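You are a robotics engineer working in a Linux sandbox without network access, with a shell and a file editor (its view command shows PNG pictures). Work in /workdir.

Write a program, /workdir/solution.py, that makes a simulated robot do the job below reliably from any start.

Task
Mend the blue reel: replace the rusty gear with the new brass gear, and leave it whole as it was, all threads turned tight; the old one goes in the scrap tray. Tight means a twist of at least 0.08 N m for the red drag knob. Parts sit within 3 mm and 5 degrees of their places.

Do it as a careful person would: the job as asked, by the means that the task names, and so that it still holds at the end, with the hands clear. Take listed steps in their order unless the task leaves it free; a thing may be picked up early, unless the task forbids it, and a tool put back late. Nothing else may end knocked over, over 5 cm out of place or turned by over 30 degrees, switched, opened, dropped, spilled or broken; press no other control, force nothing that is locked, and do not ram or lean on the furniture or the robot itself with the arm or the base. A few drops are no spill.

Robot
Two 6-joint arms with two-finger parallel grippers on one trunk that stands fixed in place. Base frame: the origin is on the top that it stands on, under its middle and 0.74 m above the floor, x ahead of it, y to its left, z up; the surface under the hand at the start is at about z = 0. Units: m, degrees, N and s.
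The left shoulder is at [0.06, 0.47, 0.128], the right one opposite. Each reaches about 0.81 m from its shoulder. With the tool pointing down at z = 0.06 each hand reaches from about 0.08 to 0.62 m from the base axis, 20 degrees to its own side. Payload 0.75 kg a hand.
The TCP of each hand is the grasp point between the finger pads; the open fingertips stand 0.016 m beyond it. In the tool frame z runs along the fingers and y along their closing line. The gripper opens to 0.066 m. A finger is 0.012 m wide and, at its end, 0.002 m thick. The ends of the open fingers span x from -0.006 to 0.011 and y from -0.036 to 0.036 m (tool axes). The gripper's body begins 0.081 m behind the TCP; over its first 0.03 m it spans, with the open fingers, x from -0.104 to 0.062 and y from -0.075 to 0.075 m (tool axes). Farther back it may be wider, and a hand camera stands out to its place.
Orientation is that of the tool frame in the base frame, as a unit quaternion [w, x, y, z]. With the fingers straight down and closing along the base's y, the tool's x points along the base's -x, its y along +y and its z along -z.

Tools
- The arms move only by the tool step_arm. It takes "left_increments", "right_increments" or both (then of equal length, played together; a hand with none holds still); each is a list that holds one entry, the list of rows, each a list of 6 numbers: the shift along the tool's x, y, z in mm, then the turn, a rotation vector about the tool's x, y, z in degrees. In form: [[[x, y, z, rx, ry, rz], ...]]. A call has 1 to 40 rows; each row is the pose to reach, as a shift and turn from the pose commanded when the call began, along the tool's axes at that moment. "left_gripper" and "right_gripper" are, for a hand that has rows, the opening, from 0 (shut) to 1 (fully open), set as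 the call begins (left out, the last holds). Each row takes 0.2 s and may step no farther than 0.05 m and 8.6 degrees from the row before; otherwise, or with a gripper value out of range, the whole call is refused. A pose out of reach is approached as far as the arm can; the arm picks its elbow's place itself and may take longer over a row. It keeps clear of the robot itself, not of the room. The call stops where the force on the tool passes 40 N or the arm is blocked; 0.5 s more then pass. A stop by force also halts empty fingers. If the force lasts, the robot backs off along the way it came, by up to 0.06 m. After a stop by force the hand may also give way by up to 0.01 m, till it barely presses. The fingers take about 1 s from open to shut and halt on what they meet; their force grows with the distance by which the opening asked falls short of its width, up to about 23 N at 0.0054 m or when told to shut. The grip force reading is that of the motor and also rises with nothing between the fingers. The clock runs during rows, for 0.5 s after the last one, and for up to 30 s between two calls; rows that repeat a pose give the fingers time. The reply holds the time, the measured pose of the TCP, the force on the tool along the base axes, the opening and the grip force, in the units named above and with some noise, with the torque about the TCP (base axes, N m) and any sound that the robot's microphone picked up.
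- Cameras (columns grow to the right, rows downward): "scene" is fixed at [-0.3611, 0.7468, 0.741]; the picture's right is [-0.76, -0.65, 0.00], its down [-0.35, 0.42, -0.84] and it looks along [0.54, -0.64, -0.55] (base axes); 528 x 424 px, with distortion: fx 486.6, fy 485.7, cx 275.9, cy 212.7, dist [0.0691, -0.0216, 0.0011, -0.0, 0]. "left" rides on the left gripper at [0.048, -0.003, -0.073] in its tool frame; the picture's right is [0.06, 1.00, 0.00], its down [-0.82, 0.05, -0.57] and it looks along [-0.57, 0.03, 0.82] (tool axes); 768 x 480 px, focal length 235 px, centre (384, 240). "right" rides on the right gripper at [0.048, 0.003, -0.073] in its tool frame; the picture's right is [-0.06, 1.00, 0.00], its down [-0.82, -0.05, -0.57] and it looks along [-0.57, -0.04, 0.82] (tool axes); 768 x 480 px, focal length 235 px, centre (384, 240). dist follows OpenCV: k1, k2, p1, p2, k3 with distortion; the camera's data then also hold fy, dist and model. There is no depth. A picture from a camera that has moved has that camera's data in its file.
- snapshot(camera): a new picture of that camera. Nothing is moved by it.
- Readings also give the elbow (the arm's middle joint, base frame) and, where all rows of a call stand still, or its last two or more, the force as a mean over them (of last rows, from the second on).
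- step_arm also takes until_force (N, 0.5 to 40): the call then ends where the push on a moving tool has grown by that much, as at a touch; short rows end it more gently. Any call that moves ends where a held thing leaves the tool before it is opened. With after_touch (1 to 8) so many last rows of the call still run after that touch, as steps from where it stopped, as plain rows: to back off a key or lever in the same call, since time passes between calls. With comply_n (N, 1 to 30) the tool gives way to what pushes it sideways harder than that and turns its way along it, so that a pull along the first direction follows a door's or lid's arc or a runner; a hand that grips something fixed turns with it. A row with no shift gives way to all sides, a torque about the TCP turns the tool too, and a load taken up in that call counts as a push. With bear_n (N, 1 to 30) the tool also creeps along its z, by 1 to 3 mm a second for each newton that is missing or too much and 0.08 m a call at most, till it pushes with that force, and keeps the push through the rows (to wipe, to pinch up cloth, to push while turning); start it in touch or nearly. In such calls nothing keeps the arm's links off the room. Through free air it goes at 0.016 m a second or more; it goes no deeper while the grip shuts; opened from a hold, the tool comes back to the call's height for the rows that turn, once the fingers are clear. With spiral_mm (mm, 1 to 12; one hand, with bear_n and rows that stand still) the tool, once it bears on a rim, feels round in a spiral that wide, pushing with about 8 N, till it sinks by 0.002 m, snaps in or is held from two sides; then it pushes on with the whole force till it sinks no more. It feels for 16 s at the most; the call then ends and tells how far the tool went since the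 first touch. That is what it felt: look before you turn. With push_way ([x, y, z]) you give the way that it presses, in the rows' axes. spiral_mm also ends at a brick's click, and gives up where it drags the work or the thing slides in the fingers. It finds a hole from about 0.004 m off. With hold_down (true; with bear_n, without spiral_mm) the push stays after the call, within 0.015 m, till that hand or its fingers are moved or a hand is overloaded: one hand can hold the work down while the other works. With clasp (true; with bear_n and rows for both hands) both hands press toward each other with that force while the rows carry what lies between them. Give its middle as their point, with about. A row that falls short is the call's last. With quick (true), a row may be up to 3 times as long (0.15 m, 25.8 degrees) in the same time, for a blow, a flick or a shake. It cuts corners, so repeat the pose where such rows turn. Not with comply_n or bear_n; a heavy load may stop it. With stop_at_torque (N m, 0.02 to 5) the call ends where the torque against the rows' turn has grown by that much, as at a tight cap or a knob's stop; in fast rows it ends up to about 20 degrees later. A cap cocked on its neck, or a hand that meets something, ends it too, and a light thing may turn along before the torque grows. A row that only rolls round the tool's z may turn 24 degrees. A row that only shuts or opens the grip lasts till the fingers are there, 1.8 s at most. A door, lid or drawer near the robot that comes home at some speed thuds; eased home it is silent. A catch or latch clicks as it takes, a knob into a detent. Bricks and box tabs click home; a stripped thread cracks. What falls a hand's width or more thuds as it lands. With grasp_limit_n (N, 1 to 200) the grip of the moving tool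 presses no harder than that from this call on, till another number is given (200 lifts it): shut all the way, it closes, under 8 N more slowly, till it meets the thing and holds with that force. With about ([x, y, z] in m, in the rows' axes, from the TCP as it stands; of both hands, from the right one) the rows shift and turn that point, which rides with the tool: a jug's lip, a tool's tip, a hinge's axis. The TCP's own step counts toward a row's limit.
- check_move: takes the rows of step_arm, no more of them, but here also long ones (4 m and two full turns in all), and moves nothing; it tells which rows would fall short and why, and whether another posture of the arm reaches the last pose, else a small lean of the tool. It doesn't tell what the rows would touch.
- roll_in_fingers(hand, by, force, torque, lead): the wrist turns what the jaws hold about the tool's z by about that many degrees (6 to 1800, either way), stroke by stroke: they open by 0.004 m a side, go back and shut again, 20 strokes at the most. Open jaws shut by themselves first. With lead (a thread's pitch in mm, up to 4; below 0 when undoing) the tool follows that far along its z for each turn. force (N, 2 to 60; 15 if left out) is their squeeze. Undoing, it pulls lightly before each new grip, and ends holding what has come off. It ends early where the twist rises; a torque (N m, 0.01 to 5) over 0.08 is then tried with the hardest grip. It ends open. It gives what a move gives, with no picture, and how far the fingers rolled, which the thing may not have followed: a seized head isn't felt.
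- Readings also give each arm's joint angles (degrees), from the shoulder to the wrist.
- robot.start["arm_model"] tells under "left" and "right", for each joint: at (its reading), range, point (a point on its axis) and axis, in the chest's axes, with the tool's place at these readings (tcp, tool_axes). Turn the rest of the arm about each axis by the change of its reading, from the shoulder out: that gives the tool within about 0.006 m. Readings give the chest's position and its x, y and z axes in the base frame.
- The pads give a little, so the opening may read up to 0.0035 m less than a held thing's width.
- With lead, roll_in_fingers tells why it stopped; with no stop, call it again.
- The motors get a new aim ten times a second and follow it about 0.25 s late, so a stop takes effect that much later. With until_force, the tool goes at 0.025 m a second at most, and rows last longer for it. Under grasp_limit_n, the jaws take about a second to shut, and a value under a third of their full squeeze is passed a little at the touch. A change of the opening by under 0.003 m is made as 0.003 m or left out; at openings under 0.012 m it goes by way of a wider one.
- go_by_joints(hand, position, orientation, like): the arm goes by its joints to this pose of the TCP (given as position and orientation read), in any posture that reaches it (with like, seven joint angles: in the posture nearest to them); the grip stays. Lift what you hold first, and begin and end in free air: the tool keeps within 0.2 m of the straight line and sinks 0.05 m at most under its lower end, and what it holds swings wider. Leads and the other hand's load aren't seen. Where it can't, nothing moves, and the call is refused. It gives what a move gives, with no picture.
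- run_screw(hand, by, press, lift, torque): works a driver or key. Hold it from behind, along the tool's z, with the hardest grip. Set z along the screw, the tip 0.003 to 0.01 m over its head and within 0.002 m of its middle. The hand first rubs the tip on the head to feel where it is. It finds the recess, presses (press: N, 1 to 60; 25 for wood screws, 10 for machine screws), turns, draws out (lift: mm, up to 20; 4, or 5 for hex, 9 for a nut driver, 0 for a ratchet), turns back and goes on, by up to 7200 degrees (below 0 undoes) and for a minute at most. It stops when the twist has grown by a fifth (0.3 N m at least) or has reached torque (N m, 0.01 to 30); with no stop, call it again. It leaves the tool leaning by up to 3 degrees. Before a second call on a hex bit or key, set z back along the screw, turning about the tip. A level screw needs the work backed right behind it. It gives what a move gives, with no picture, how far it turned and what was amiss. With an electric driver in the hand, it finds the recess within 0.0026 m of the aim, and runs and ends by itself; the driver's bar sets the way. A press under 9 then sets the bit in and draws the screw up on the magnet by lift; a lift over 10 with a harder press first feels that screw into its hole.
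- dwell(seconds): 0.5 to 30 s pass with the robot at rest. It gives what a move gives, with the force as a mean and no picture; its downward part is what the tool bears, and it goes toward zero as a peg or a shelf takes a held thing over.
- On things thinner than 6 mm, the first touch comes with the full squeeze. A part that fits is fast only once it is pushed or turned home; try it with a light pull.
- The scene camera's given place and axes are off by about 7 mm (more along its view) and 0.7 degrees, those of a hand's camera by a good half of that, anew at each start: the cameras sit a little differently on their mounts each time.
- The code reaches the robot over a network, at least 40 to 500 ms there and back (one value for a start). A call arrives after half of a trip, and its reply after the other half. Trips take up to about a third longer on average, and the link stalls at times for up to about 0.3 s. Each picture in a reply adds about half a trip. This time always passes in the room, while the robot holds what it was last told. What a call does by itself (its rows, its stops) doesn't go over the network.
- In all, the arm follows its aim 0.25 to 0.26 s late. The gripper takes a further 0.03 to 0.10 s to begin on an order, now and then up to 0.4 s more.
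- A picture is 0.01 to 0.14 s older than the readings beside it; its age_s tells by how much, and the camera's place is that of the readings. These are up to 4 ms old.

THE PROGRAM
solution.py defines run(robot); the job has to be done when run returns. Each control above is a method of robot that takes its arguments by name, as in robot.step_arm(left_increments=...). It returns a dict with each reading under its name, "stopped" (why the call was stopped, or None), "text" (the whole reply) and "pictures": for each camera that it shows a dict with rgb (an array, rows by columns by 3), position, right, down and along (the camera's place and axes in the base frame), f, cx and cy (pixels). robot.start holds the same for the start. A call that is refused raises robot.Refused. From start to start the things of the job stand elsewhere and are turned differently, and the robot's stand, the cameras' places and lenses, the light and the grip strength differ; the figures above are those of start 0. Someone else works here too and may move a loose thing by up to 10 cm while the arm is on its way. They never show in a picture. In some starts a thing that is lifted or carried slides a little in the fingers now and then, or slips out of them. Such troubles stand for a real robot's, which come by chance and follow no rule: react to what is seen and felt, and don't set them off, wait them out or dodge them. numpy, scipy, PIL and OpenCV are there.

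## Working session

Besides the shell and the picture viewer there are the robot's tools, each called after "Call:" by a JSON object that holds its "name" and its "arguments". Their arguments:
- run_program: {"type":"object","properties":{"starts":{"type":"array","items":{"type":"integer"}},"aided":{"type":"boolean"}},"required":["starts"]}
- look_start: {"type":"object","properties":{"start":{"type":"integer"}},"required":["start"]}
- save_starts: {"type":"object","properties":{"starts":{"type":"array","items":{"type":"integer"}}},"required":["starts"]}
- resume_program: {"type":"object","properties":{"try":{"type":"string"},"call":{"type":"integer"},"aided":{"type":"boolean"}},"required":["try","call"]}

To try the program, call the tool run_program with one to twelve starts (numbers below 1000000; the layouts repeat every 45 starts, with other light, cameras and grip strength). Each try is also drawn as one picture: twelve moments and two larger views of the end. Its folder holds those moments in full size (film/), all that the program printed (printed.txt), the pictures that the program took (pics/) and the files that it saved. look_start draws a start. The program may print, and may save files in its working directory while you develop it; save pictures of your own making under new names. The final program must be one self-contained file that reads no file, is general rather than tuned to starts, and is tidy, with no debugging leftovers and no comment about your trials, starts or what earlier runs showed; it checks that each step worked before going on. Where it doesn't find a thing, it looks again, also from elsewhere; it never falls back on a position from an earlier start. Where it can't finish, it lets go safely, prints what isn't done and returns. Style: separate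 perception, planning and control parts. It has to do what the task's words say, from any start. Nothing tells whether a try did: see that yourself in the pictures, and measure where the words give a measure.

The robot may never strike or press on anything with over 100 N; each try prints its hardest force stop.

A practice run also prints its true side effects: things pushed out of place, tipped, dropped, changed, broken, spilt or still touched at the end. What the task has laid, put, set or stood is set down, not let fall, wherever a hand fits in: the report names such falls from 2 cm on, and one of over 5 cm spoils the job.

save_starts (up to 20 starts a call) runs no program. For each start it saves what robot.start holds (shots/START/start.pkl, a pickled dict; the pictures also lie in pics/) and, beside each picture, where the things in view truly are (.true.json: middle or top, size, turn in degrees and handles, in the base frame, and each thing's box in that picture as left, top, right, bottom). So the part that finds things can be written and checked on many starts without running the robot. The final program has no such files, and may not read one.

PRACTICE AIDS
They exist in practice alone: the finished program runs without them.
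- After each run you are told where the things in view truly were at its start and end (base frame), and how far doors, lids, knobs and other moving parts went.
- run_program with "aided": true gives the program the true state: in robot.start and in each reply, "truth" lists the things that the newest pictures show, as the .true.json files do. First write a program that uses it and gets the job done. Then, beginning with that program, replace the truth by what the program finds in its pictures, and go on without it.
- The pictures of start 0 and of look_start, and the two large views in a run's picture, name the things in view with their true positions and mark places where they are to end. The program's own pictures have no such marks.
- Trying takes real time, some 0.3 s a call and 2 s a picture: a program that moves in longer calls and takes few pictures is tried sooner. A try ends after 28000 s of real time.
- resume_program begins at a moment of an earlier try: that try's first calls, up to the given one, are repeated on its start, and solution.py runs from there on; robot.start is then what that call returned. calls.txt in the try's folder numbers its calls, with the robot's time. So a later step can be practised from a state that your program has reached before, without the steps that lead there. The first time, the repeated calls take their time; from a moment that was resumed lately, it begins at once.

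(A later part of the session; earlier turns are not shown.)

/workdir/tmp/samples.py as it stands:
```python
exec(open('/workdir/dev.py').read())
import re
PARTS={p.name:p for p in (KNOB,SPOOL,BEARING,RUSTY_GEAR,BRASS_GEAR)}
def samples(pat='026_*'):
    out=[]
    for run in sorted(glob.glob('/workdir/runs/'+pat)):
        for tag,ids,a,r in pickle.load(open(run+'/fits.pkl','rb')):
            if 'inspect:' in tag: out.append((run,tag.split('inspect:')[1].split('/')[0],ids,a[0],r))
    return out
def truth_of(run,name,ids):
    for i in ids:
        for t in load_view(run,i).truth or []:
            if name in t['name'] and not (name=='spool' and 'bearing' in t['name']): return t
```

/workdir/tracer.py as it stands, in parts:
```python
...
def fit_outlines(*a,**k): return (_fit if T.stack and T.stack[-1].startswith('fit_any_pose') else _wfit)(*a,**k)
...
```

```bash
cd /workdir; cat src/c_parts.py src/c_table.py
```

```text
# =============================================================================
# Perception: round parts, found by fitting their outlines to pictures
# =============================================================================

# Cues: weights for the logarithms of red, green and blue, and for colourfulness.
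RED = np.array([0.7, -1.0, 0.3, 0.0])
YELLOW = np.array([0.3, 0.7, -1.0, 0.0])
GOLD = np.array([0.4, 0.6, -0.5, 0.0])
RUST = np.array([0.8, -0.4, -0.6, 0.0])
WARM = np.array([0.6, 0.2, -0.8, 0.0])
DARK = np.array([-1.0, -1.0, -1.0, 0.0]) / 3
GREY = np.array([0.0, 0.0, 0.0, -1.5])


@dataclass
class Ring:
    """A circle on a part (mm, from its foot) across which the colour changes."""
    radius: float
    height: float
    cue: object = None      # the tint that is stronger inside than outside; None for any change
    side: int = 0           # +1 or -1 if, from above, only the half near to or far from the camera shows
    face: int = 0           # +1 or -1 if it shows only from above or from below
    thin: bool = False      # a line of that tint, not an edge
    absent: bool = False    # it counts in favour if nothing shows there
    ragged: float = 0.0     # how far teeth stand out from the circle
    weight: float = 1.0

    def probes(self, facing, pixel, count):
        """Points inside the outline, and for each of them those outside; facing is the camera's direction."""
        spread = np.radians(75 if self.side else 180 - 180 / count)
        far = self.side * facing[2] < 0
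        angles = np.arctan2(facing[1], facing[0]) + np.pi * far + np.linspace(-spread, spread, count)
        outward = np.c_[np.cos(angles), np.sin(angles), 0 * angles]
        points = (self.radius * outward + self.height * UP) * MM
        across = unit(np.cross(facing, np.cross(UP, outward)))
        across = across * np.sign((across * outward).sum(1, keepdims=True)) * pixel + outward * self.ragged * MM
        if self.thin:
            return points, [points - 1.8 * across, points + 1.8 * across]
        return points - across, [points + across]


@dataclass
class Flanks:
    """The two straight outlines of a cylinder (mm)."""
    radius: float
    low: float
    high: float
    cue: object = None
    weight: float = 1.0
    face, absent = 0, False

    def probes(self, facing, pixel, count):
        outward = unit(np.cross(UP, facing)) * np.repeat([-1, 1], count // 2)[:, None]
        points = (self.radius * outward + np.tile(np.linspace(self.low, self.high, count // 2), 2)[:, None] * UP) * MM
        return points - outward * pixel, [points + outward * pixel]


def outline_scores(outlines, view, feet, rotations, reach, count=36):
    """How well the outlines fit a view, from 0 to 1, for each place of the foot; reach is in pixels."""
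    colours = view.log_colours(0.6 * reach)
    offset = view.position - feet.mean(0)
    pixel = reach * max(offset @ -view.pose[:3, 2], 0.03) / view.focal[0]
    facing = unit(offset) @ rotations.mean(0)

    def colours_at(points):
        pixels = view.project(feet[:, None] + points @ rotations.transpose(0, 2, 1)).astype(np.float32)
        return cv2.remap(colours, pixels, None, cv2.INTER_LINEAR)

    total, outlines = 0, [outline for outline in outlines if not outline.face or outline.face * facing[2] > 0.3]
    for outline in outlines:
        inside, outsides = outline.probes(facing, pixel, count)
        changes = colours_at(inside) - np.array([colours_at(outside) for outside in outsides])
        change = np.linalg.norm(changes[..., :3], axis=-1) / 2 if outline.cue is None else changes @ outline.cue
        change = change.min(0)
        fit = (change / (np.abs(change) + 0.25)).mean(1)
        total += outline.weight * (0.25 - fit if outline.absent else fit)
    return total / sum(outline.weight for outline in outlines) * view.contains(view.project(feet), 8)


def disc_grid(radius, step):
    steps = np.arange(-np.ceil(radius / step), np.ceil(radius / step) + 1) * step
    grid = np.stack(np.meshgrid(steps, steps, [0.0]), -1).reshape(-1, 3)
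    return grid[np.linalg.norm(grid, axis=1) <= radius]


def search_outlines(outlines, views, centre, radius, witnesses):
    """The place on the level of the centre that fits best in so many of the views, and its score."""
    patch = disc_grid(0.043, 2 * MM)
    feet = (centre + disc_grid(radius + 0.03, 0.06))[:, None] + patch[np.abs(patch).max(1) < 0.031]
    scores = np.zeros((len(views),) + feet.shape[:2])
    for view, view_scores in zip(views, scores):
        for index in np.nonzero(view.contains(view.project(feet.mean(1)), -20))[0]:
            view_scores[index] = outline_scores(outlines, view, feet[index], np.eye(3)[None], 1.8, 14)
    scores = np.sort(scores, axis=0)[-witnesses:].mean(0)
    return feet.reshape(-1, 3)[scores.argmax()], scores.max()


def fit_outlines(outlines, views, guess, radius, height_spread=0.0, tilt_spread=0.0):
    """The pose of a part whose foot is within the radius of the guessed pose, and how well it fits."""
    foot, rotation = guess[:3, 3], guess[:3, :3]

    def scores_of(steps, reach):
        tilts = Rotation.from_rotvec(np.c_[steps[:, 3:], 0 * steps[:, 3]], degrees=True).as_matrix()
        feet, rotations = foot + steps[:, :3] @ rotation.T, rotation @ tilts
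        return np.mean([outline_scores(outlines, view, feet, rotations, reach) for view in views], 0), feet, rotations

    pixel = min(np.linalg.norm(view.position - foot) for view in views) / views[0].focal[0]
    grid = np.pad(disc_grid(radius, 1.5 * pixel), ((0, 0), (0, 2)))
    grid = np.concatenate([grid + [0, 0, level * height_spread, 0, 0] for level in ((-1, 0, 1) if height_spread else (0,))])
    best = grid[scores_of(grid, 1.6)[0].argmax()]
    shape = np.diag([1.5 * pixel, 1.5 * pixel, height_spread / 2, tilt_spread, tilt_spread])
    random = np.random.default_rng(0)
    for round_ in range(18 if tilt_spread else 10):
        draws = random.standard_normal((100, 5)) @ shape.T
        steps = best + np.r_[draws, -draws]
        leaders = steps[np.argsort(-scores_of(steps, 1.6 if round_ < 3 else 1.0)[0])[:30]]
        values, axes = np.linalg.eigh((leaders - best).T @ (leaders - best) / len(leaders))
        best, shape = leaders.mean(0), axes * np.sqrt(np.maximum(values, 0)) * 1.15
    score, feet, rotations = scores_of(best[None], 1.0)
    return make_pose(rotations[0], feet[0]), score[0]


@dataclass(frozen=True, eq=False)
class Part:
    """A part of the reel. Heights count from its foot."""
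    name: str
    radius: float
    height: float
    hold: float         # the height at which the pads take it when it stands
    waist: float        # and when it has fallen over
    seat: float         # how far below the shaft's tip its foot lies when fitted
    mouth: float        # the height at which its bore begins
    outlines: tuple     # those that show when it stands
    good_fit: float     # the score from which they count as seen
    all_round: tuple    # the outlines that show from any side
    fair_fit: float     # the score from which those count as seen
    reversible: bool = False

    @property
    def opening(self):
        return min(2 * self.radius + 0.018, 0.066)

    def middle(self, pose):
        return apply(pose, self.height / 2 * UP)

    def extent(self, pose):
        """How far it reaches below and above its middle."""
        tilt = np.radians(tilt_of(pose))
        return self.height / 2 * abs(np.cos(tilt)) + self.radius * np.sin(tilt)

    @property
    def righting(self):
        """The tilt from which it still falls back onto its foot."""
        return np.degrees(np.arctan2(self.radius, self.height / 2)) - 8

    def lying(self, middle, rotation):
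        return make_pose(rotation, middle - rotation[:, 2] * self.height / 2)


def drum(radius, low, high, cue, ragged=0.0):
    """The outlines of a cylinder against what lies behind it."""
    return (Ring(radius, high, cue, side=-1, ragged=ragged), Ring(radius, low, cue, side=1, ragged=ragged),
            Flanks(radius + ragged / 2, low, high, cue, weight=min((high - low) / radius, 1)))


def gear(name, radius, cue, good_fit, marks, reversible):
    return Part(name, 0.012, 0.011, 0.0075, 0.004, 0.060, 0.0,
                (Ring(3.1, 11, DARK), Ring(radius, 8, cue, ragged=0.9, weight=1.5)), good_fit,
                drum(radius, 0, 8.5, cue, 0.9) + (Ring(2.9, 10.5, DARK, face=1), Ring(2.9, 0, DARK, face=-1)) + marks,
                0.33, reversible)


KNOB = Part('drag knob', 0.019, 0.019, 0.005, 0.0025, 0.011, 0.0,
            (Ring(18.8, 1, RED, side=1), Ring(18.8, 5, RED, side=-1)), 0.35,
            drum(18.8, 0.5, 5, RED) + (Ring(3.1, 0, DARK, face=-1, weight=0.5),), 0.3)
SPOOL = Part('spool', 0.0285, 0.052, 0.039, 0.011, 0.063, 0.022,
             (Ring(3.4, 52, DARK), Ring(28.2, 51.3, YELLOW, side=-1)), 0.3,
             (Ring(28.3, 0, YELLOW, side=1), Ring(28.2, 50, YELLOW, side=-1), Flanks(28.3, 1, 19, YELLOW),
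              Ring(3.4, 52, DARK, face=1)), 0.27)
BEARING = Part('bearing', 0.0085, 0.008, 0.0065, 0.004, 0.049, 0.0,
               (Ring(3.1, 8, DARK), Ring(5.9, 8, RED, thin=True), Ring(8.5, 7.5, GREY, side=-1),
                Ring(8.5, 7.5, side=-1, weight=0.5)), 0.28,
               drum(8.5, 0.3, 7.7, GREY)
               + tuple(ring for height, face in ((8, 1), (0, -1))
                       for ring in (Ring(3.1, height, DARK, face=face), Ring(5.9, height, RED, face=face, thin=True),
                                    Ring(8.4, height, side=face, face=face))), 0.23, True)
HUB = (Ring(7.2, 9.5, face=1, thin=True, weight=1.5), Ring(7.2, -1, face=-1, thin=True, absent=True, weight=1.5))
RUSTY_GEAR = gear('rusty gear', 11.5, RUST, 0.25, (), True)
BRASS_GEAR = gear('brass gear', 12, GOLD, 0.4, HUB, False)


def axis_rotations(count):
    """Rotations that turn an upright axis into directions spread evenly over the sphere."""
    steps = np.arange(count)
    angles = np.c_[137.5 * steps, np.degrees(np.arccos(np.linspace(1, -1, count)))]
    return Rotation.from_euler('ZY', angles, degrees=True).as_matrix()


def fit_any_pose(part, views, centre):
    """The pose of a part that lies in any way with its middle near the centre, and how well it fits."""
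    reach = 2.0 + 60 * part.radius
    step = 0.9 * reach * np.linalg.norm(views[0].position - centre) / views[0].focal[0]
    middles = np.concatenate([centre + disc_grid(0.011 + part.radius / 2, step) + level * UP
                              for level in np.arange(-3, 4) * (0.002 + part.height / 8)])
    rotations = axis_rotations(120)
    scores = sum(np.array([outline_scores(part.all_round, view, middles - rotation[:, 2] * part.height / 2,
                                          rotation[None], reach, 12) for rotation in rotations]) for view in views)
    guesses = []
    for index in np.argsort(-scores.max(1)):
        if len(guesses) < 6 and all(rotations[index, :, 2] @ guess[:3, 2] < 0.8 for guess in guesses):
            guesses.append(part.lying(middles[scores[index].argmax()], rotations[index]))
    pose, score = max((fit_outlines(part.all_round, views, guess, step, step, 8) for guess in guesses),
                      key=lambda fit: fit[1])
    if part.reversible and tilt_of(pose) > 90:
        pose = part.lying(part.middle(pose), pose[:3, :3] @ turn('x', 180))
    return pose, score


# Outlines on the reel, counted from the shaft's tip. Each landmark is the uppermost thing when so many
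# parts are fitted (the rotor's nut, a gear, the bearing, the spool, the knob), with its good fit.
SHAFT_TIP = (Flanks(2.8, -10, -2, GREY), Flanks(2.8, -10, -2), Ring(2.4, -0.7, GREY, side=-1), Ring(2.4, -0.7, side=-1))
LANDMARKS = (((Ring(5.75, -62, WARM),), 0.33),
             ((Ring(12.8, -55, WARM, ragged=0.9),), 0.42),
             ((Ring(8.8, -42.5, GREY), Ring(5.9, -42, RED, thin=True)), 0.15),
             ((Ring(28.2, -11.7, YELLOW, side=-1),), 0.27),
             ((Ring(18.8, -10, RED, side=1), Ring(18.8, -6, RED, side=-1)), 0.35))
WHOLE = len(LANDMARKS) - 1


@dataclass
class Reel:
    """The reel as last seen."""
    count: int              # how many parts are on the shaft
    tip: np.ndarray         # the shaft's tip
    axis: np.ndarray        # the point at the tip's height over the middle of the uppermost part
    lift: float             # how far the knob stands over its seat


def read_reel(views, tip, radius):
    """What close views show of the reel, whose shaft's tip is expected within a radius; or None."""
    for count in range(WHOLE, -1, -1):
        outlines, good_fit = LANDMARKS[count]
        play = 3 * MM * (count == WHOLE)
        pose, score = fit_outlines(outlines, views, upright(tip + play * UP), radius, play)
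        if score > good_fit:
            axis = np.r_[pose[:2, 3], tip[2]]
            if count == WHOLE:
                return Reel(count, axis, axis, pose[2, 3] - tip[2])
            pose, score = fit_outlines(SHAFT_TIP, views, pose, 3 * MM)
            return Reel(count, pose[:3, 3] if score > 0.22 else axis, axis, 0.0)
    return None


# =============================================================================
# Perception: the bench, its free room and the tray
# =============================================================================

def tints(view):
    colours = view.log_colours(1.0)
    return colours[..., 0:2] - colours[..., 1:3]


def leaning_board(points):
    """The points that lie on one leaning plane, such as the leaflet's face, and its upward normal; or None."""
    points = points[(points[:, 2] > 0.015) & (np.abs(points).max(1) < 0.7)]
    if len(points) < 15:
        return None
    a, b, c = points[np.random.default_rng(0).integers(len(points), size=(3, 600))]
    normals = unit(np.cross(b - a, c - a) + [1e-12, 0, 0])
    on_plane = np.abs(normals @ points.T - (normals * a).sum(1, keepdims=True)) < 4 * MM
    on_plane &= (np.abs(np.abs(normals[:, 2:]) - 0.45) < 0.3)
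    face = points[on_plane[on_plane.sum(1).argmax()]]
    if len(face) < 15:
        return None
    normal = np.linalg.svd(face - face.mean(0), full_matrices=False)[2][2]
    return face, normal * np.sign(normal[2])


@dataclass
class Tray:
    """The scrap tray as last seen."""
    middle: np.ndarray      # of its floor
    angle: float

    SIZE, FLOOR, HEIGHT, GOOD_FIT = np.array([0.12, 0.10]), 0.004, 0.022, 0.68

    def local(self, points):
        return (points[..., :2] - self.middle[:2]) @ turn('z', self.angle)[:2, :2]

    def beyond(self, points):
        """How far the points lie outside its rim, seen from above."""
        return (np.abs(self.local(points)) - self.SIZE / 2).max(-1)


class Bench:
    """What a hand's views show of the bench. The room in front of bare wood or mat is free."""

    UNSEEN, WOOD, MAT, PLAIN, OTHER = range(5)
    BARE = (WOOD, MAT)

    def __init__(self, views, points):
        self.fingers = cv2.dilate(finger_shadow(views).astype(np.uint8), np.ones((9, 9), np.uint8)) > 0
        samples = np.concatenate([tints(view)[::6, ::6][view.rgb[::6, ::6].mean(-1) > 70] for view in views])
        self.neutral = np.zeros(2)      # the tint that grey things have in this camera
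        for reach in (0.18, 0.12, 0.08, 0.08, 0.06):
            near = np.linalg.norm(samples - self.neutral, axis=1) < reach
            self.neutral = np.median(samples[near], axis=0) if near.any() else self.neutral
        self.views, self.sights = views, [(view, self.label(view)) for view in views]
        heights = points[np.abs(points[:, 2]) < 0.01, 2]
        self.level = np.median(np.r_[heights, 0.002, 0.002])
        self.board = leaning_board(points)

    def label(self, view):
        """What each pixel shows: wood, mat, something plain grey or something else."""
        red, yellow = np.moveaxis(tints(view) - self.neutral, -1, 0)
        wood = (red > 0.1) & (red < 0.42) & (yellow > 0.08) & (yellow < 0.42) & (np.abs(yellow - red) < 0.16)
        mat = (red < -0.15) & (yellow > 0.03) & (yellow < 0.35)
        bare = cv2.morphologyEx((wood | mat).astype(np.uint8), cv2.MORPH_CLOSE, np.ones((5, 5), np.uint8))
        bare = cv2.morphologyEx(bare, cv2.MORPH_OPEN, np.ones((9, 9), np.uint8)) > 0
        plain = (np.hypot(red, yellow) < 0.2) & (view.rgb.mean(-1) > 55)
        return np.select([self.fingers, bare & (red < 0), bare, plain],
                         [self.UNSEEN, self.MAT, self.WOOD, self.PLAIN], self.OTHER).astype(np.uint8)

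    def seen_at(self, points):
        return np.array([view.sample(labels, points) for view, labels in self.sights])

    def is_bare(self, points):
        return np.isin(self.seen_at(points), self.BARE).any(0)

    def solid_cells(self, grid):
        """Which points of a grid (x, y, height) may be filled: never seen through, and standing or hiding bench."""
        floor = self.is_bare(grid[:, :, 0])
        cell = grid[1, 1, 0, :2] - grid[0, 0, 0, :2]
        free, hiding = np.zeros((2,) + grid.shape[:3], bool)
        for level, layer in enumerate(np.moveaxis(grid, 2, 0)):
            for view, labels in self.sights:
                seen = view.sample(labels, layer)
                free[:, :, level] |= np.isin(seen, self.BARE)
                other = seen >= self.PLAIN
                behind = view.on_level(view.project(layer[other]), self.level)[:, :2]
                hiding[other, level] |= map_coordinates(floor, ((behind - grid[0, 0, 0, :2]) / cell).T, order=0)
        if self.board:      # no bench shows behind the room over its face
            face, normal = self.board
            ahead = grid @ normal - face.mean(0) @ normal
            near = cKDTree(face[:, :2]).query(grid[:, :, 0, :2])[0] < 0.13
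            free |= (ahead > 0.006) & (near & (ahead[:, :, 0] < 0.02))[..., None]
        solid = ~free
        for level in range(1, grid.shape[2]):
            overhang = maximum_filter(solid[:, :, level - 1], 21 if grid[0, 0, level, 2] < 0.14 else 3)
            solid[:, :, level] &= solid[:, :, level - 1] | (overhang & hiding[:, :, level])
        return solid

    def is_wood(self, points):
        seen = self.seen_at(points)
        return (seen == self.WOOD).sum(0) > 2 * (seen == self.MAT).sum(0)

    def find_tray(self, views, around, reach, reel):
        """A grey oblong with bare bench along three of its sides, within reach of a point; and how well it fits."""
        cell = 3 * MM
        steps = np.arange(-reach - 0.1, reach + 0.1, cell)
        grid = np.stack(np.meshgrid(around[0] + steps, around[1] + steps, self.level + Tray.HEIGHT), -1)[:, :, 0]
        seen = np.array([view.sample(self.label(view), grid) for view in views])
        greyness = np.where(np.isin(seen, self.BARE).any(0), -1, (seen == self.PLAIN).any(0)).astype(np.float32)
        offsets = np.stack(np.meshgrid(*[np.arange(-33, 34) * cell] * 2), -1)
        angles, scores = range(0, 180, 6), []
        for angle in angles:
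            tray = Tray(np.zeros(3), angle)
            beyond, local = tray.beyond(offsets), tray.local(offsets) / Tray.SIZE * 2
            sides = [(beyond > 0) & (beyond < 0.015) & (way * local[..., axis] > 1) & (np.abs(local[..., 1 - axis]) < 1)
                     for axis in (0, 1) for way in (-1, 1)]
            inside, *sides = (cv2.filter2D(greyness, -1, zone / zone.sum()) for zone in [beyond < 0] + sides)
            scores.append((inside - (np.mean(sides, 0) + np.sort(sides, 0)[2]) / 2) / 2)
        scores = np.array(scores) * (span(grid, around) < reach) * (span(grid, reel) > 0.11)
        index, *best = np.unravel_index(scores.argmax(), scores.shape)
        return Tray(np.r_[grid[tuple(best)][:2], self.level + Tray.FLOOR], angles[index]), scores.max()

    def changes(self, sight, new, known):
        """Numbered patches where something has come since an old sight; -1 on the fingers and on known things."""
        old, old_labels = sight
        pixels = np.moveaxis(np.indices(new.rgb.shape[:2])[::-1], 0, -1)
        source = old.project(new.on_level(pixels, self.level)).astype(np.float32)
        before, now = cv2.remap(old.log_colours(0.8), source, None, cv2.INTER_LINEAR), new.log_colours(0.8)
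        now, near = now - np.median(now - before, axis=(0, 1)), np.ones((5, 5), np.uint8)
        changed = np.maximum(now - cv2.dilate(before, near), cv2.erode(before, near) - now).max(-1) > 0.15
        shaded = np.ptp((now - before)[..., :3], axis=-1) < 0.12
        uncovered = ~np.isin(cv2.remap(old_labels, source, None, cv2.INTER_NEAREST), self.BARE)
        changed &= ~(np.isin(self.label(new), self.BARE) & (shaded | uncovered))
        hidden = (self.fingers | ~old.contains(source)).astype(np.uint8)
        for middle, radius, extent in known:
            rim = middle + circle(radius + 0.008)
            outline = new.project(np.r_[rim - extent * UP, rim + (extent + 0.005) * UP])
            cv2.fillConvexPoly(hidden, cv2.convexHull(outline.clip(-5000, 5000).astype(np.int32)), 1)
        changed = cv2.morphologyEx((changed & (hidden == 0)).astype(np.uint8), cv2.MORPH_CLOSE, near)
        changed = cv2.morphologyEx(changed, cv2.MORPH_OPEN, near[:3, :3])
        patches = cv2.connectedComponents(cv2.dilate(changed, near[:3, :3]))[1]
        return np.where(hidden, -1, patches)

    def new_things(self, views, known):
        """The middles of things that have come since the survey, surest first, from views that repeat it."""
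        grid = np.mgrid[-0.06:0.5:0.005, -0.7:0.62:0.005, 0.008:0.15:0.012].reshape(3, -1).T
        changes = [self.changes(sight, view, known) for sight, view in zip(self.sights, views)]
        hits = np.array([view.sample(patches + 1, grid) - 1 for view, patches in zip(views, changes)])
        middles = []
        while len(middles) < 6:
            votes = (hits > 0).sum(0) - 0.4 * (hits == 0).sum(0) - 5 * grid[:, 2]
            if votes.max() < 1.2:
                break
            witnesses = [(index, patch) for index, patch in enumerate(hits[:, votes.argmax()]) if patch > 0]
            rays = [views[index].rays(np.argwhere(changes[index] == patch).mean(0)[::-1]) for index, patch in witnesses]
            middles.append(meeting_point(np.array([views[index].position for index, _ in witnesses]), np.array(rays))[0])
            for index, patch in witnesses:
                hits[index, hits[index] == patch] = -1
        return middles
```

```bash
cd /workdir; cat sabotage.py; for n in 68 76; do echo == $n; grep -A22 Traceback runs/027_start$n/log.txt | cut -c1-160 | tail -14; done; cat tmp/off.py; cat ckpt.py
```

```text
def setup(robot):
    rng=np.random.default_rng(int(abs(np.sum(robot.start['right_position']+robot.start['left_position']+robot.start['right_force']))*1e4))
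    ev=[(p,ph) for p in (KNOB,SPOOL,BEARING) for ph in ('away','back','tip')]+[(RUSTY_GEAR,'away'),(BRASS_GEAR,'back'),(BRASS_GEAR,'back'),(BRASS_GEAR,'tip')]
    plan={ev[i] for i in rng.choice(len(ev),3,replace=False)}; L('PLAN',[(p.name,ph) for p,ph in plan])
    def drop(w,why):
        h=w.hand; L('SABOTAGE',w.load.name,why,short(h.position)); h.set_gap(h.gap+0.008); h.set_gap(0); raise Trouble('sabotage')
    travel=Worker.travel; see=Worker.see_held
    def t(s,pose,height=None):
        ph='away' if any(x.startswith('set_down') for x in T.stack) else 'back'
        if s.load and (s.load,ph) in plan:
            plan.discard((s.load,ph)); h=s.hand; route=h.route(pose); far=[j for j in route if span(h.model.tool(j)[:3,3],s.tip)>0.07 and h.model.tool(j)[2,3]>0.15]
            j=far[rng.integers(len(far))]; k=[i for i,x in enumerate(route) if x is j][0]; h.play(route[:k+1])
            if rng.random()<0.8:
                for _ in range(20):
                    p=h.over(h.position,rng.uniform(-30,50),0,rng.choice([-1,1])*rng.uniform(35,60))
                    if h.can_go_to(p): h.travel(p,0.1); break
            drop(s,ph)
        return travel(s,pose,height)
    def sh(s):
        r=see(s)
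        if (s.load,'tip') in plan:
            plan.discard((s.load,'tip')); a=rng.uniform(0,6.3); d=rng.uniform(0.002,0.005)
            s.hand.move(s.holding(np.zeros(3),s.tip+[d*np.cos(a),d*np.sin(a),0.008],s.hand.pose[:3,:3])); drop(s,'tip')
        return r
    Worker.travel=t; Worker.see_held=sh
setup(robot)
== 68
  File "/workdir/src/g_job.py", line 73, in scrap_rusty_gear
    if self.use(self.right).see_reel().count == 0 and self.locate(RUSTY_GEAR) is self.left:
       ~~~~~~~~~~~~~~~~~~~~~~~~~~~~~^^
  File "<string>", line 27, in g
  File "/workdir/src/f_worker.py", line 105, in see_reel
    reel = read_reel(self.view_reel(height), self.tip, radius)
  File "<string>", line 27, in g
  File "/workdir/src/c_parts.py", line 244, in read_reel
    pose, score = fit_outlines(outlines, views, upright(tip + play * UP), radius, play)
                  ~~~~~~~~~~~~^^^^^^^^^^^^^^^^^^^^^^^^^^^^^^^^^^^^^^^^^^^^^^^^^^^^^^^^^
  File "<string>", line 66, in fit_outlines
  File "<string>", line 27, in g
  File "/workdir/src/c_parts.py", line 110, in fit_outlines
    best = grid[scores_of(grid, 1.6)[0].argmax()]
== 76
  File "/workdir/src/g_job.py", line 64, in strip_reel
    count = self.use(self.right).see_reel().count
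            ~~~~~~~~~~~~~~~~~~~~~~~~~~~~~^^
  File "<string>", line 27, in g
  File "/workdir/src/f_worker.py", line 105, in see_reel
    reel = read_reel(self.view_reel(height), self.tip, radius)
  File "<string>", line 27, in g
  File "/workdir/src/c_parts.py", line 244, in read_reel
    pose, score = fit_outlines(outlines, views, upright(tip + play * UP), radius, play)
                  ~~~~~~~~~~~~^^^^^^^^^^^^^^^^^^^^^^^^^^^^^^^^^^^^^^^^^^^^^^^^^^^^^^^^^
  File "<string>", line 66, in fit_outlines
  File "<string>", line 27, in g
  File "/workdir/src/c_parts.py", line 110, in fit_outlines
    best = grid[scores_of(grid, 1.6)[0].argmax()]
exec(open('/workdir/tmp/samples.py').read())
class Stub:
    class Refused(Exception): pass
    def check_move(s,**k): return {'text':''}
def state(run,call=None):
    run='/workdir/runs/'+run
    if call is None: call=max(int(f[:-4]) for f in os.listdir(run+'/ck'))
    job=load_state(run,call,Stub())['job']
    for w in (job.right,job.left):
        if w.bench: w.room=Room(w.bench)
    return job
# development: saving and loading of views and program state
import pickle,shutil,os
def save_view(v): pickle.dump(dict(v.__dict__),open(f'views/{v.id}.pkl','wb'))
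def load_view(run,i):
    v=View.__new__(View); v.__dict__.update(pickle.load(open(f'{run}/views/{i}.pkl','rb'))); return v
def save_state(path,state):
    class Pk(pickle.Pickler):
        def persistent_id(s,o):
            if isinstance(o,type) and globals().get(o.__name__) is o and o.__name__ in ('Repair','Worker','Hand','Chain','ArmModel','Place','Reel','Tray'): return ('name',o.__name__)
            if isinstance(o,Part): return ('name',[k for k,x in globals().items() if x is o and k.isupper()][0])
            if type(o).__name__=='Counted': return ('robot',)
            if isinstance(o,Bench): return ('bench',o.made_from,[(v.pose,v.tool) for v in o.views])
            if type(o).__name__=='Room': return ('none',)
            if isinstance(o,dict) and 'pictures' in o: return ('value',{k:x for k,x in o.items() if k not in('pictures','truth')})
    Pk(open(path,'wb')).dump(state)
def load_state(run,call,robot=None,copy=False):
    class Un(pickle.Unpickler):
        def persistent_load(s,p):
            if p[0]=='name': return globals()[p[1]]
            if p[0]=='robot': return robot
            if p[0]=='value': return p[1]
            if p[0]=='bench':
                views=[load_view(run,i) for i in p[1][0]]
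                for v,(pose,tool) in zip(views,p[2]):
                    v.pose,v.tool=pose,tool
                    if copy: save_view(v)
                b=Bench(views,p[1][1]); b.made_from=p[1]; return b
    return Un(open(f'{run}/ck/{call}.pkl','rb')).load()
```

```bash
cd /workdir; for n in 68 76; do grep -A40 Traceback runs/027_start$n/log.txt | grep -i error | cut -c1-260; done; W=140 tmp/lg 027_start68 | grep -v -E "roll_by|set_gap|fit_outlines|dip" | awk '/===== strip/{p=1} p' | head -120
```

```text
cv2.error: OpenCV(4.12.0) /io/opencv/modules/imgproc/src/imgwarp.cpp:1713: error: (-215:Assertion failed) dst.cols < SHRT_MAX && dst.rows < SHRT_MAX && src.cols < SHRT_MAX && src.rows < SHRT_MAX in function 'remap'
cv2.error: OpenCV(4.12.0) /io/opencv/modules/imgproc/src/imgwarp.cpp:1713: error: (-215:Assertion failed) dst.cols < SHRT_MAX && dst.rows < SHRT_MAX && src.cols < SHRT_MAX && src.rows < SHRT_MAX in function 'remap'
  234  ===== strip_reel
  234  > see_reel #103
  234  > take_from_shaft drag knob #103
  234   > see_reel 
  234   > grip drag knob [155. -51. 167.] t0.0 77.25 0 0.0016 
  236    < move [156.  -49.9 182.8] err [ 0.7 -0.4 -0.2] gap 0.0557
  237   < grip held [ 1.3  0.6 15.6] t179.9 lean 0
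  239   < move [156.1 -50.  206. ] err [ 0.3 -0.1  0. ] gap 0.0363
  239  > put_aside #106
  239   < choose_place ([ 204.2 -325.9    3.3], 45) leans {np.float64(0.0)} room 23
  239   > set_down [ 204.2 -325.9    3.3] 45 0 
  244    < travel [ 205.4 -325.4   78.3] err [-0.1 -0.  -0.6] gap 0.0363
  246    < move [ 206.  -326.5   30.9] err [ 0.5 -1.1 -0. ] gap 0.0363
  247    < move [ 206.2 -325.7   18.8] err [ 0.7 -0.3 -0. ] gap 0.0363
  251    < move [ 206.2 -326.5   44. ] err [ 0.3 -0.2  0.6] gap 0.0483
  251  > see_reel #113
  258   < travel [153.9 -51.2 208.9] err [-1.1 -0.2  1.5] gap 0.0659
  258   TRUE red drag knob [ 207. -326.   10.    0.]
  261   < read_reel count 3 tip [155.1 -51.4 172.5] axis [155.3 -51.9 172.5] lift 0.0
  261  > take_from_shaft spool #119
  261   > see_reel 
  261   > grip spool [155.1 -51.4 109.5] t0.0 77.22 0 0.0016 
  263    < move [155.6 -49.6 159.9] err [0.2 0.3 0.4] gap 0.0659
  265   < grip held [ 2.   0.4 49.9] t179.9 lean 0
  267   < move [156.2 -49.1 238.9] err [ 0.3  0.5 -1.5] gap 0.0551
  267  > put_aside #122
  267   < choose_place ([ 240.2 -241.9    3.3], 0) leans {np.float64(0.0)} room 23
  267   > set_down [ 240.2 -241.9    3.3] 0 0 
  274    < travel [ 243.6 -241.5  114. ] err [1.5 0.8 0.8] gap 0.0551
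  275    < move [ 243.4 -241.4   65. ] err [ 1.3  0.9 -0.2] gap 0.0551
  276    < move [ 242.2 -241.8   56.1] err [0.1 0.5 2.9] gap 0.0551
  280    < move [ 242.5 -240.7   81.7] err [0.5 0.8 0.3] gap 0.0659
  280  > see_reel #129
  288   < travel [155.1 -51.6 209.2] err [-0.  -0.2  1.8] gap 0.0659
  288   TRUE spool bearing [155. -50. 125.   0.]
  288   TRUE gold spool [ 241. -241.   26.    0.]
  288   TRUE rusty gear [155. -50. 116.   0.]
  291   < read_reel count 2 tip [155.2 -51.3 172.5] axis [155.5 -51.1 172.5] lift 0.0
  291  > take_from_shaft bearing #135
  291   > see_reel 
  291   > grip bearing [155.5 -51.1 123.5] t0.0 77.21 0 0.0016 
  294    < move [155.4 -49.5 140.6] err [-0.4  0.2 -0.4] gap 0.035
  295   < grip held [ 1.7 -0.3 16.9] t179.8 lean 0
  298   < move [155.9 -49.8 210.2] err [ 0.2 -0.4  2.8] gap 0.0156
  298  > put_aside #138
  298   < choose_place ([ 252.2 -481.9    3.3], -15) leans {np.float64(0.0)} room 26
  298   > set_down [ 252.2 -481.9    3.3] -15 0 
  305    < travel [ 254.3 -483.6   80.8] err [ 0.4 -1.6  0.6] gap 0.0156
  306    < move [ 253.5 -480.9   32.3] err [-0.4  1.1  0.1] gap 0.0156
  308    < move [ 254.  -482.6   20.2] err [ 0.1 -0.6  0. ] gap 0.0156
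  312    < move [ 255.4 -483.    46.3] err [1.  0.  1.1] gap 0.0276
  312  > see_reel #145
  321   < travel [154.2 -52.  209.5] err [-1.  -0.7  2. ] gap 0.0655
  324   < read_reel count 1 tip [154.8 -51.5 172.5] axis [155.3 -50.8 172.5] lift 0.0
  324  ===== scrap_rusty_gear
  324  > see_reel #151
  324  > see_tray #151
  330   < travel [ 109.8 -214.8  222.9] err [-0.2  0.2  2.9] gap 0.0655
  340   < travel [ 110.1 -214.9  219.6] err [ 0.1  0.1 -0.4] gap 0.0655
  340   < find_tray (tray [ 111.  -214.     7.3] 102, 0.9111)
  340  > take_from_shaft rusty gear #156
  340   > see_reel 
  340   > grip rusty gear [155.3 -50.8 112.5] t0.0 77.26 0 0.0016 
  344    < move [156.3 -48.  130.8] err [ 0.7  1.3 -0.2] gap 0.0416
  346   < grip held [ 3.4  0.2 18.5] t179.6 lean 0
  348    STOP stopped in row 6 (right hand): the held thing left the tool; the commanded pose is now the measured one [156.  -49.1 167.8] ga
  348   !! move the right arm was stopped: stopped in row 6 (right hand): the held thing left the tool; the commanded pose is now the measur
  348  > recover #159
  349   > leave_reel 
  354    < move [156.  -49.7 205.2] err [-0.1 -0.3 -2.3] gap 0.0196
  354  > see_reel #163
  359   < travel [154.1 -51.8 208.5] err [-0.7 -0.4  1. ] gap 0.0659
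  362   < read_reel count 1 tip [155.3 -51.9 172.5] axis [155.6 -50.9 172.5] lift 0.0
  362  > see_tray #171
  368   < travel [ 111.3 -213.9  221.6] err [0.3 0.1 1.6] gap 0.0659
  378   < travel [ 111.8 -213.3  219.5] err [ 0.8  0.7 -0.5] gap 0.0659
  378   < find_tray (tray [ 109.  -213.     7.3] 102, 0.9128)
  378  > take_from_shaft rusty gear #176
  378   > see_reel 
  378   > grip rusty gear [155.6 -50.9 112.5] t0.0 77.18 0 0.0016 
  383    < move [156.  -49.6 129.5] err [ 0.1 -0.1 -1.4] gap 0.042
  384   < grip held [ 1.7 -0.3 17.1] t180.0 lean 0
  387    STOP stopped in row 8 (right hand): the held thing left the tool; the commanded pose is now the measured one [155.5 -51.  191.6] ga
  387   !! move the right arm was stopped: stopped in row 8 (right hand): the held thing left the tool; the commanded pose is now the measur
  387  > recover #179
  390   > put_aside 
  390    < choose_place ([ 240.2 -397.9    3.3], 90) leans {np.float64(0.0)} room 30
  390    > set_down [ 240.2 -397.9    3.3] 90 0 
  393     STOP stopped in row 10 (right hand): the held thing left the tool; the commanded pose is now the measured one [ 260.6 -228.4  274.
  393     SOUND ['heard: thud']
  393    !! set_down the right arm was stopped: stopped in row 10 (right hand): the held thing left the tool; the commanded pose is now the 
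  393  > recover #183
  395  > see_reel #184
  398   < travel [154.3 -51.6 208.9] err [-1.   0.3  1.4] gap 0.0659
  398   TRUE blue reel [ 172. -213.   74.   73.]
  400   TRUE rusty gear [ 156. -240.   57.   73.]
  402   < read_reel None
  405   < travel [154.7 -52.3 217.5] err [-0.6 -0.4  0. ] gap 0.0659
  408   < read_reel None
  412   < travel [155.5 -52.4 209.5] err [ 0.2 -0.5  2.1] gap 0.0659
  415   < read_reel None
  419   < travel [155.  -51.5 267.1] err [-0.3  0.3 -0.4] gap 0.0659
  422  Traceback (most recent call last):
  File "<string>", line 106, in run
  File "/workdir/src/g_job.py", line 125, in run
    while stages and repair.persist(stages[0][1]):
                     ~~~~~~~~~~~~~~^^^^^^^^^^^^^^
  File "<string>", line 92, in persist
  File "/workdir/src/g_job.py", line 104, in persist
    stage()
    ~~~~~^^
  File "/workdir/src/g_job.py", line 73, in scrap_rusty_gear
    if self.use(self.right).see_reel().count == 0 and self.locate(RUSTY_GEAR) is self.left:
       ~~~~~~~~~~~~~~~~~~~~~~~~~~~~~^^
  File "<string>", line 27, in g
  File "/workdir/src/f_worker.py", line 105, in see_reel
    reel = read_reel(self.view_reel(height), self.tip, radius)
  File "<string>", line 27, in g
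  File "/workdir/src/c_parts.py", line 244, in read_reel
                  ~~~~~~~~~~~~^^^^^^^^^^^^^^^^^^^^^^^^^^^^^^^^^^^^^^^^^^^^^^^^^^^^^^^^^
```

```bash
cd /workdir; grep -E "STOP|SOUND|PLAN|SABOT" runs/027_start68/log.txt | cut -c1-260; ls runs/027_start68 runs/027_start68/film | head -40; sed -n 150,186p runs/027_start68/calls.txt | cut -c1-200; cat runs/027_start68/printed.txt | cut -c1-200
```

```text
    0  PLAN [('bearing', 'tip'), ('bearing', 'back'), ('rusty gear', 'away')]
  348    STOP stopped in row 6 (right hand): the held thing left the tool; the commanded pose is now the measured one [156.  -49.1 167.8] gap 0.0055
  387    STOP stopped in row 8 (right hand): the held thing left the tool; the commanded pose is now the measured one [155.5 -51.  191.6] gap 0.0049
  393     STOP stopped in row 10 (right hand): the held thing left the tool; the commanded pose is now the measured one [ 260.6 -228.4  274.1] gap 0.0
  393     SOUND ['heard: thud']
runs/027_start68:
calls.txt
ck
film
film.png
fits.pkl
log.txt
pics
printed.txt
solution.py
start.pkl
views

runs/027_start68/film:
00_0s.png
01_18s.png
02_57s.png
03_80s.png
04_104s.png
05_141s.png
06_173s.png
07_216s.png
08_258s.png
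09_305s.png
10_378s.png
11_422s.png
150 323.7 s step_arm
151 323.8 s snapshot
152 329.7 s step_arm
153 329.8 s snapshot
154 338.5 s step_arm
155 339.5 s step_arm
156 339.6 s snapshot
157 344.4 s step_arm
158 345.6 s step_arm
159 347.7 s step_arm
160 349.3 s dwell
161 350.3 s step_arm
162 352.3 s step_arm
163 353.7 s step_arm
164 354.7 s step_arm
165 355.5 s go_by_joints
166 359.0 s step_arm
167 359.1 s snapshot
168 360.7 s step_arm
169 360.8 s snapshot
170 362.1 s step_arm
171 362.2 s snapshot
172 368.0 s step_arm
173 368.1 s snapshot
174 376.8 s step_arm
175 377.9 s step_arm
176 378.1 s snapshot
177 382.8 s step_arm
178 384.0 s step_arm
179 386.6 s step_arm
180 388.1 s dwell
181 389.6 s step_arm
182 389.9 s check_move
183 393.1 s step_arm
184 394.7 s dwell
185 395.5 s go_by_joints
186 398.5 s step_arm
Trouble: the right arm was stopped: stopped in row 6 (right hand): the held thing left the tool; the commanded pose is now the measured one.
Trouble: the right arm was stopped: stopped in row 8 (right hand): the held thing left the tool; the commanded pose is now the measured one.
Trouble: the right arm was stopped: stopped in row 10 (right hand): the held thing left the tool; the commanded pose is now the measured one.
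FAILED 421.8 
```

```bash
cd /workdir; grep -h -B3 -E "STOP.*left the tool" runs/02[0-7]_*/log.txt | grep -E "STOP|grip held|> set_down|> thread_on|> pick_up|> take_from" | sed -e 's/the commanded pose is now the measured one//' -e 's/the held thing left the tool//' | cut -c1-130 | tail -70
```

```text
  254    STOP stopped in row 6 (right hand): ; 
  373    STOP stopped in row 5 (right hand): ; 
  274    STOP stopped in row 3 (right hand): ; 
  299    STOP stopped in row 4 (right hand): ; 
  324    STOP stopped in row 5 (right hand): ; 
  249    STOP stopped in row 6 (right hand): ; 
  484    STOP stopped in row 6 (right hand): ; 
  242    STOP stopped in row 6 (right hand): ; 
  316    STOP stopped in row 7 (right hand): ; 
  503    STOP stopped in row 7 (right hand): ; 
  253   < grip held [-0.5  0.1 48.8] t179.6
  256    STOP stopped in row 7 (right hand): ; 
  342   < grip held [ 0.8 -1.1 17.6] t179.7
  345    STOP stopped in row 10 (right hand): ; 
  542     STOP stopped in row 6 (right hand): ; 
  464   < grip held [ 0.3  0.7 17.3] t179.5
  466    STOP stopped in row 3 (right hand): ; 
  334   < grip held [ 1.5  0.6 19.2] t179.9
  337    STOP stopped in row 7 (right hand): ; 
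  299   STOP stopped in row 1 (right hand): ; 
  591  > set_down [311.7 218.    1.3] -45 -36 #257
  594    STOP stopped in row 8 (left hand): ;  [ 58.9  78.5 243. ] gap 0.0
  572  > set_down [ 324.2 -506.     2.3] -60 0 #229
  576    STOP stopped in row 6 (right hand): ;  [177.4 -63.6 253.8] gap 0.0
  517  < grip held [3.7 0.  8.4] t42.4 lean 138
  519   STOP stopped in row 4 (left hand): ;  [304.8 222.6  88.6] gap 0.0
  346   < grip held [ 3.4  0.2 18.5] t179.6 lean 0
  348    STOP stopped in row 6 (right hand): ;  [156.  -49.1 167.8] gap 0.0055
  384   < grip held [ 1.7 -0.3 17.1] t180.0 lean 0
  387    STOP stopped in row 8 (right hand): ;  [155.5 -51.  191.6] gap 0.0049
  390    > set_down [ 240.2 -397.9    3.3] 90 0 
  393     STOP stopped in row 10 (right hand): ;  [ 260.6 -228.4  274.1] gap 0.0
 1063   > thread_on 
 1068     STOP stopped in row 19 (right hand): ;  [ 258.7 -165.9  256. ] gap 0.0
  343   > set_down [ 138.  -247.     8.4] 102.8 0 
  344     STOP stopped in row 1 (right hand): ;  [154.3 -47.8 211.5] gap 0.0
```

```bash
cd /workdir; cat > tmp/lt <<'EOF'
#!/bin/bash
# tmp/lt RUN FROM TO : compact log between two times
grep -v -E "< (line_up|anchor|roll_by|set_gap|dip)|> see_reel|fit_outlines.*0\.0[0-9]*\)$|> take_knob|> leave_reel" /workdir/runs/$1/log.txt | awk -v a=${2:-0} -v b=${3:-99999} '$1>=a && $1<=b' | sed -e 's/; the commanded pose is now the measured one//' -e 's/  */ /g' -e 's/\[ /[/g' -e 's/ \]/]/g' | grep -v -E "${X:-^$}" | cut -c1-${W:-150}
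EOF
chmod +x tmp/lt; grep -E "STOP|SABOT|!!|=====" runs/027_start69/log.txt | cut -c1-130 | head -14
```

```text
    0  ===== survey
  126  ===== unscrew_knob
  260  ===== strip_reel
  330    SABOTAGE bearing away [211.3 -91.7 258.8]
  334   !! set_down sabotage
  387  ===== scrap_rusty_gear
  429    SABOTAGE rusty gear away [ 127.6 -242.   256.4]
  433   !! set_down sabotage
  623     STOP stopped in row 4 (right hand): the force on the tool passed its limit at 48 N (the readings are from after the stop
  623    !! move the right arm was stopped: stopped in row 4 (right hand): the force on the tool passed its limit at 48 N (the rea
  633      STOP stopped in row 4 (right hand): the force on the tool passed its limit at 49 N (the readings are from after the sto
  633     !! move the right arm was stopped: stopped in row 4 (right hand): the force on the tool passed its limit at 49 N (the re
  644      STOP stopped in row 4 (right hand): the force on the tool passed its limit at 58 N (the readings are from after the sto
  644     !! move the right arm was stopped: stopped in row 4 (right hand): the force on the tool passed its limit at 58 N (the re
```

```bash
cd /workdir; X="< travel" tmp/lt 027_start69 325 650
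```

```text
 325 < grip held [1.2 0.2 16.1] t179.8 lean 0
 328 < move [155.9 -49.7 207.3] err [-0.5 -0.4 -0.2] gap 0.0158
 328 > put_aside #140
 328 < choose_place ([252.1 -482.1 6.1], 0) leans {np.float64(0.0)} room 28
 328 > set_down [252.1 -482.1 6.1] 0 0 
 330 SABOTAGE bearing away [211.3 -91.7 258.8]
 332 SOUND ['heard: thud']
 334 !! set_down sabotage
 334 > recover #144
 340 TRUE spool bearing [211. -93. 16. 0.]
 344 < fit_outlines views [36, 37, 38] from [155.3 -50.6 173.4] t0.0 -> ([155.7 -50.2 173.4] t0.0, 0.6418)
 344 < fit_outlines views [36, 37, 38] from [155.7 -50.2 173.4] t0.0 -> ([155.5 -50.7 173.4] t0.0, 0.3436)
 344 < read_reel count 1 tip [155.5 -50.7 173.4] axis [155.7 -50.2 173.4] lift 0.0
 344 > search bearing #151
 344 > inspect bearing [211.2 -94.3 10.1] 
 387 < fit_any_pose views [39, 40, 41, 42] from [211.2 -94.3 10.1] -> ([211.8 -93.7 14.4] t5.1, 0.313) middle [212. -94. 18.4]
 387 < choose_grasp (180, 36) pitch -2 room -3
 387 ===== scrap_rusty_gear
 387 > see_tray #166
 411 < find_tray (tray [126. -265. 10.1] 84, 0.9144)
 411 > take_from_shaft rusty gear #171
 411 > grip rusty gear [155.7 -50.2 113.4] t0.0 77.19 0 0.0016 
 417 < move [154.9 -48.2 132.3] err [-1.2 0.6 0.4] gap 0.042
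 419 < grip held [2.8 -1. 18.8] t179.7 lean 0
 422 < move [155.6 -47.6 209.6] err [0.2 -0.2 -0.7] gap 0.0231
 422 > put_in_tray #174
 422 < choose_grasp (104.2, 0) pitch 0 room 3
 422 > set_down [126. -265. 10.1] 104.2 0 
 429 SABOTAGE rusty gear away [127.6 -242. 256.4]
 431 SOUND ['heard: thud']
 433 !! set_down sabotage
 433 > recover #180
 443 < fit_outlines views [45, 46, 47] from [155.5 -50.7 173.4] t0.0 -> ([155.5 -50.7 173.4] t0.0, 0.5248)
 443 < fit_outlines views [45, 46, 47] from [155.5 -50.7 173.4] t0.0 -> ([155.4 -50.6 173.4] t0.0, 0.3364)
 443 < read_reel count 0 tip [155.4 -50.6 173.4] axis [155.5 -50.7 173.4] lift 0.0
 443 > search rusty gear #187
 443 > inspect rusty gear [116.4 -232.9 11.6] 
 456 TRUE rusty gear [165. -398. 6. 180.]
 489 < fit_any_pose views [48, 49, 50, 51] from [116.4 -232.9 11.6] -> ([102.2 -222.2 18.] t32.3, 0.07818) middle [104.2 -220. 22.7]
 529 < new_things views [52, 53, 54, 55, 56, 57, 58] [166.3 -399. 6.4] [201.8 -25.6 35.1] [228.5 -53.9 53.]
 529 > inspect rusty gear [166.3 -399. 11.6] 
 538 TRUE gold spool [248. -460. 26. 0.]
 569 SOUND ["right hand out of reach, approached as far as the arm can: row 22 (row 22: the arm would meet the robot's body; short by"]
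 570 < fit_any_pose views [59, 60, 61, 62] from [166.3 -399. 11.6] -> ([168.5 -398.4 2.1] t10.0, 0.4903) middle [167.5 -398.4 7.5]
 570 < choose_grasp (33.48, -27) pitch -8 room 3
 570 > see_tray #232
 594 < find_tray (tray [127. -267. 10.1] 84, 0.9432)
 594 > pick_up rusty gear #237
 594 < choose_grasp (33.48, -27) pitch 0 room 3
 594 > examine rusty gear [173.7 -394.9 18.7] t153.0 
 604 < move [198. -429.7 93.] err [1.1 0.3 -0.7] gap 0.066
 606 < move [173.9 -395.2 78.4] err [0.1 -0.3 -0.2] gap 0.066
 606 < fit_outlines views [65, 66, 67] from [168.5 -398.4 2.1] t0.0 -> ([166.7 -397.9 2.5] t0.0, 0.4918)
 608 < move [172.4 -394. 48.3] err [0.4 0.4 -0.8] gap 0.042
 608 > grip rusty gear [166.7 -397.9 2.5] t0.0 33.48 -27 0.0022 
 610 < move [172.6 -394.4 18.5] err [0.7 0.1 -0.7] gap 0.042
 612 < grip held [-0.6 0.1 17.2] t153.0 lean -27
 613 < move [173.1 -393.4 77.] err [0.3 0.6 -1.1] gap 0.0233
 613 > put_aside #253
 613 < choose_place ([264.1 -470.1 6.1], -45) leans {0, np.float64(-27.0)} room 28
 613 > set_down [264.1 -470.1 6.1] -45 -27 
 623 STOP stopped in row 4 (right hand): the force on the tool passed its limit at 48 N (the readings are from after the stop) [270.7 -476.6 68.1] gap
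 623 !! move the right arm was stopped: stopped in row 4 (right hand): the force on the tool passed its limit at 48 N (the readings are from after the
 623 > recover #257
 627 > put_aside 
 627 < choose_place ([264.1 -470.1 6.1], -45) leans {0, np.float64(-27.0)} room 28
 627 > set_down [264.1 -470.1 6.1] -45 -27 
 633 STOP stopped in row 4 (right hand): the force on the tool passed its limit at 49 N (the readings are from after the stop) [269.1 -475.2 67.8] gap
 633 !! move the right arm was stopped: stopped in row 4 (right hand): the force on the tool passed its limit at 49 N (the readings are from after the
 633 > recover #264
 637 > put_aside 
 637 < choose_place ([264.1 -470.1 6.1], -45) leans {0, np.float64(-27.0)} room 28
 637 > set_down [264.1 -470.1 6.1] -45 -27 
 644 STOP stopped in row 4 (right hand): the force on the tool passed its limit at 58 N (the readings are from after the stop) [268.6 -475.6 68.1] gap
 644 !! move the right arm was stopped: stopped in row 4 (right hand): the force on the tool passed its limit at 58 N (the readings are from after the
 644 > recover #271
 648 > put_aside 
 648 < choose_place ([264.1 -470.1 6.1], -45) leans {0, np.float64(-27.0)} room 28
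 648 > set_down [264.1 -470.1 6.1] -45 -27 
```

```bash
cd /workdir; grep -E "TRUE gold spool|> set_down" runs/027_start69/log.txt | head -8 | cut -c1-120; for n in 72; do grep -E "STOP|SABOT|!!|=====" runs/027_start$n/log.txt | cut -c1-130 | head -14; done
```

```text
    8   TRUE gold spool [155. -50. 133.   0.]
  266   > set_down [ 252.1 -242.1    6.1] 90 0 
  296   > set_down [ 240.1 -374.1    6.1] 30 0 
  316   TRUE gold spool [ 239. -374.   26.    0.]
  328   > set_down [ 252.1 -482.1    6.1] 0 0 
  422   > set_down [ 126.  -265.    10.1] 104.2 0 
  538    TRUE gold spool [ 248. -460.   26.    0.]
  613   > set_down [ 264.1 -470.1    6.1] -45 -27 
    0  ===== survey
  114  ===== unscrew_knob
  234  ===== strip_reel
  324  ===== scrap_rusty_gear
  382  ===== build_reel
  430    SABOTAGE brass gear back [226.7   0.1 251. ]
  434   !! thread_on sabotage
  830     STOP stopped in row 30 (left hand): the force on the tool passed its limit at 50 N (the readings are from after the stop
  830    !! travel the left arm was stopped: stopped in row 30 (left hand): the force on the tool passed its limit at 50 N (the re
 3996  ===== withdraw
```

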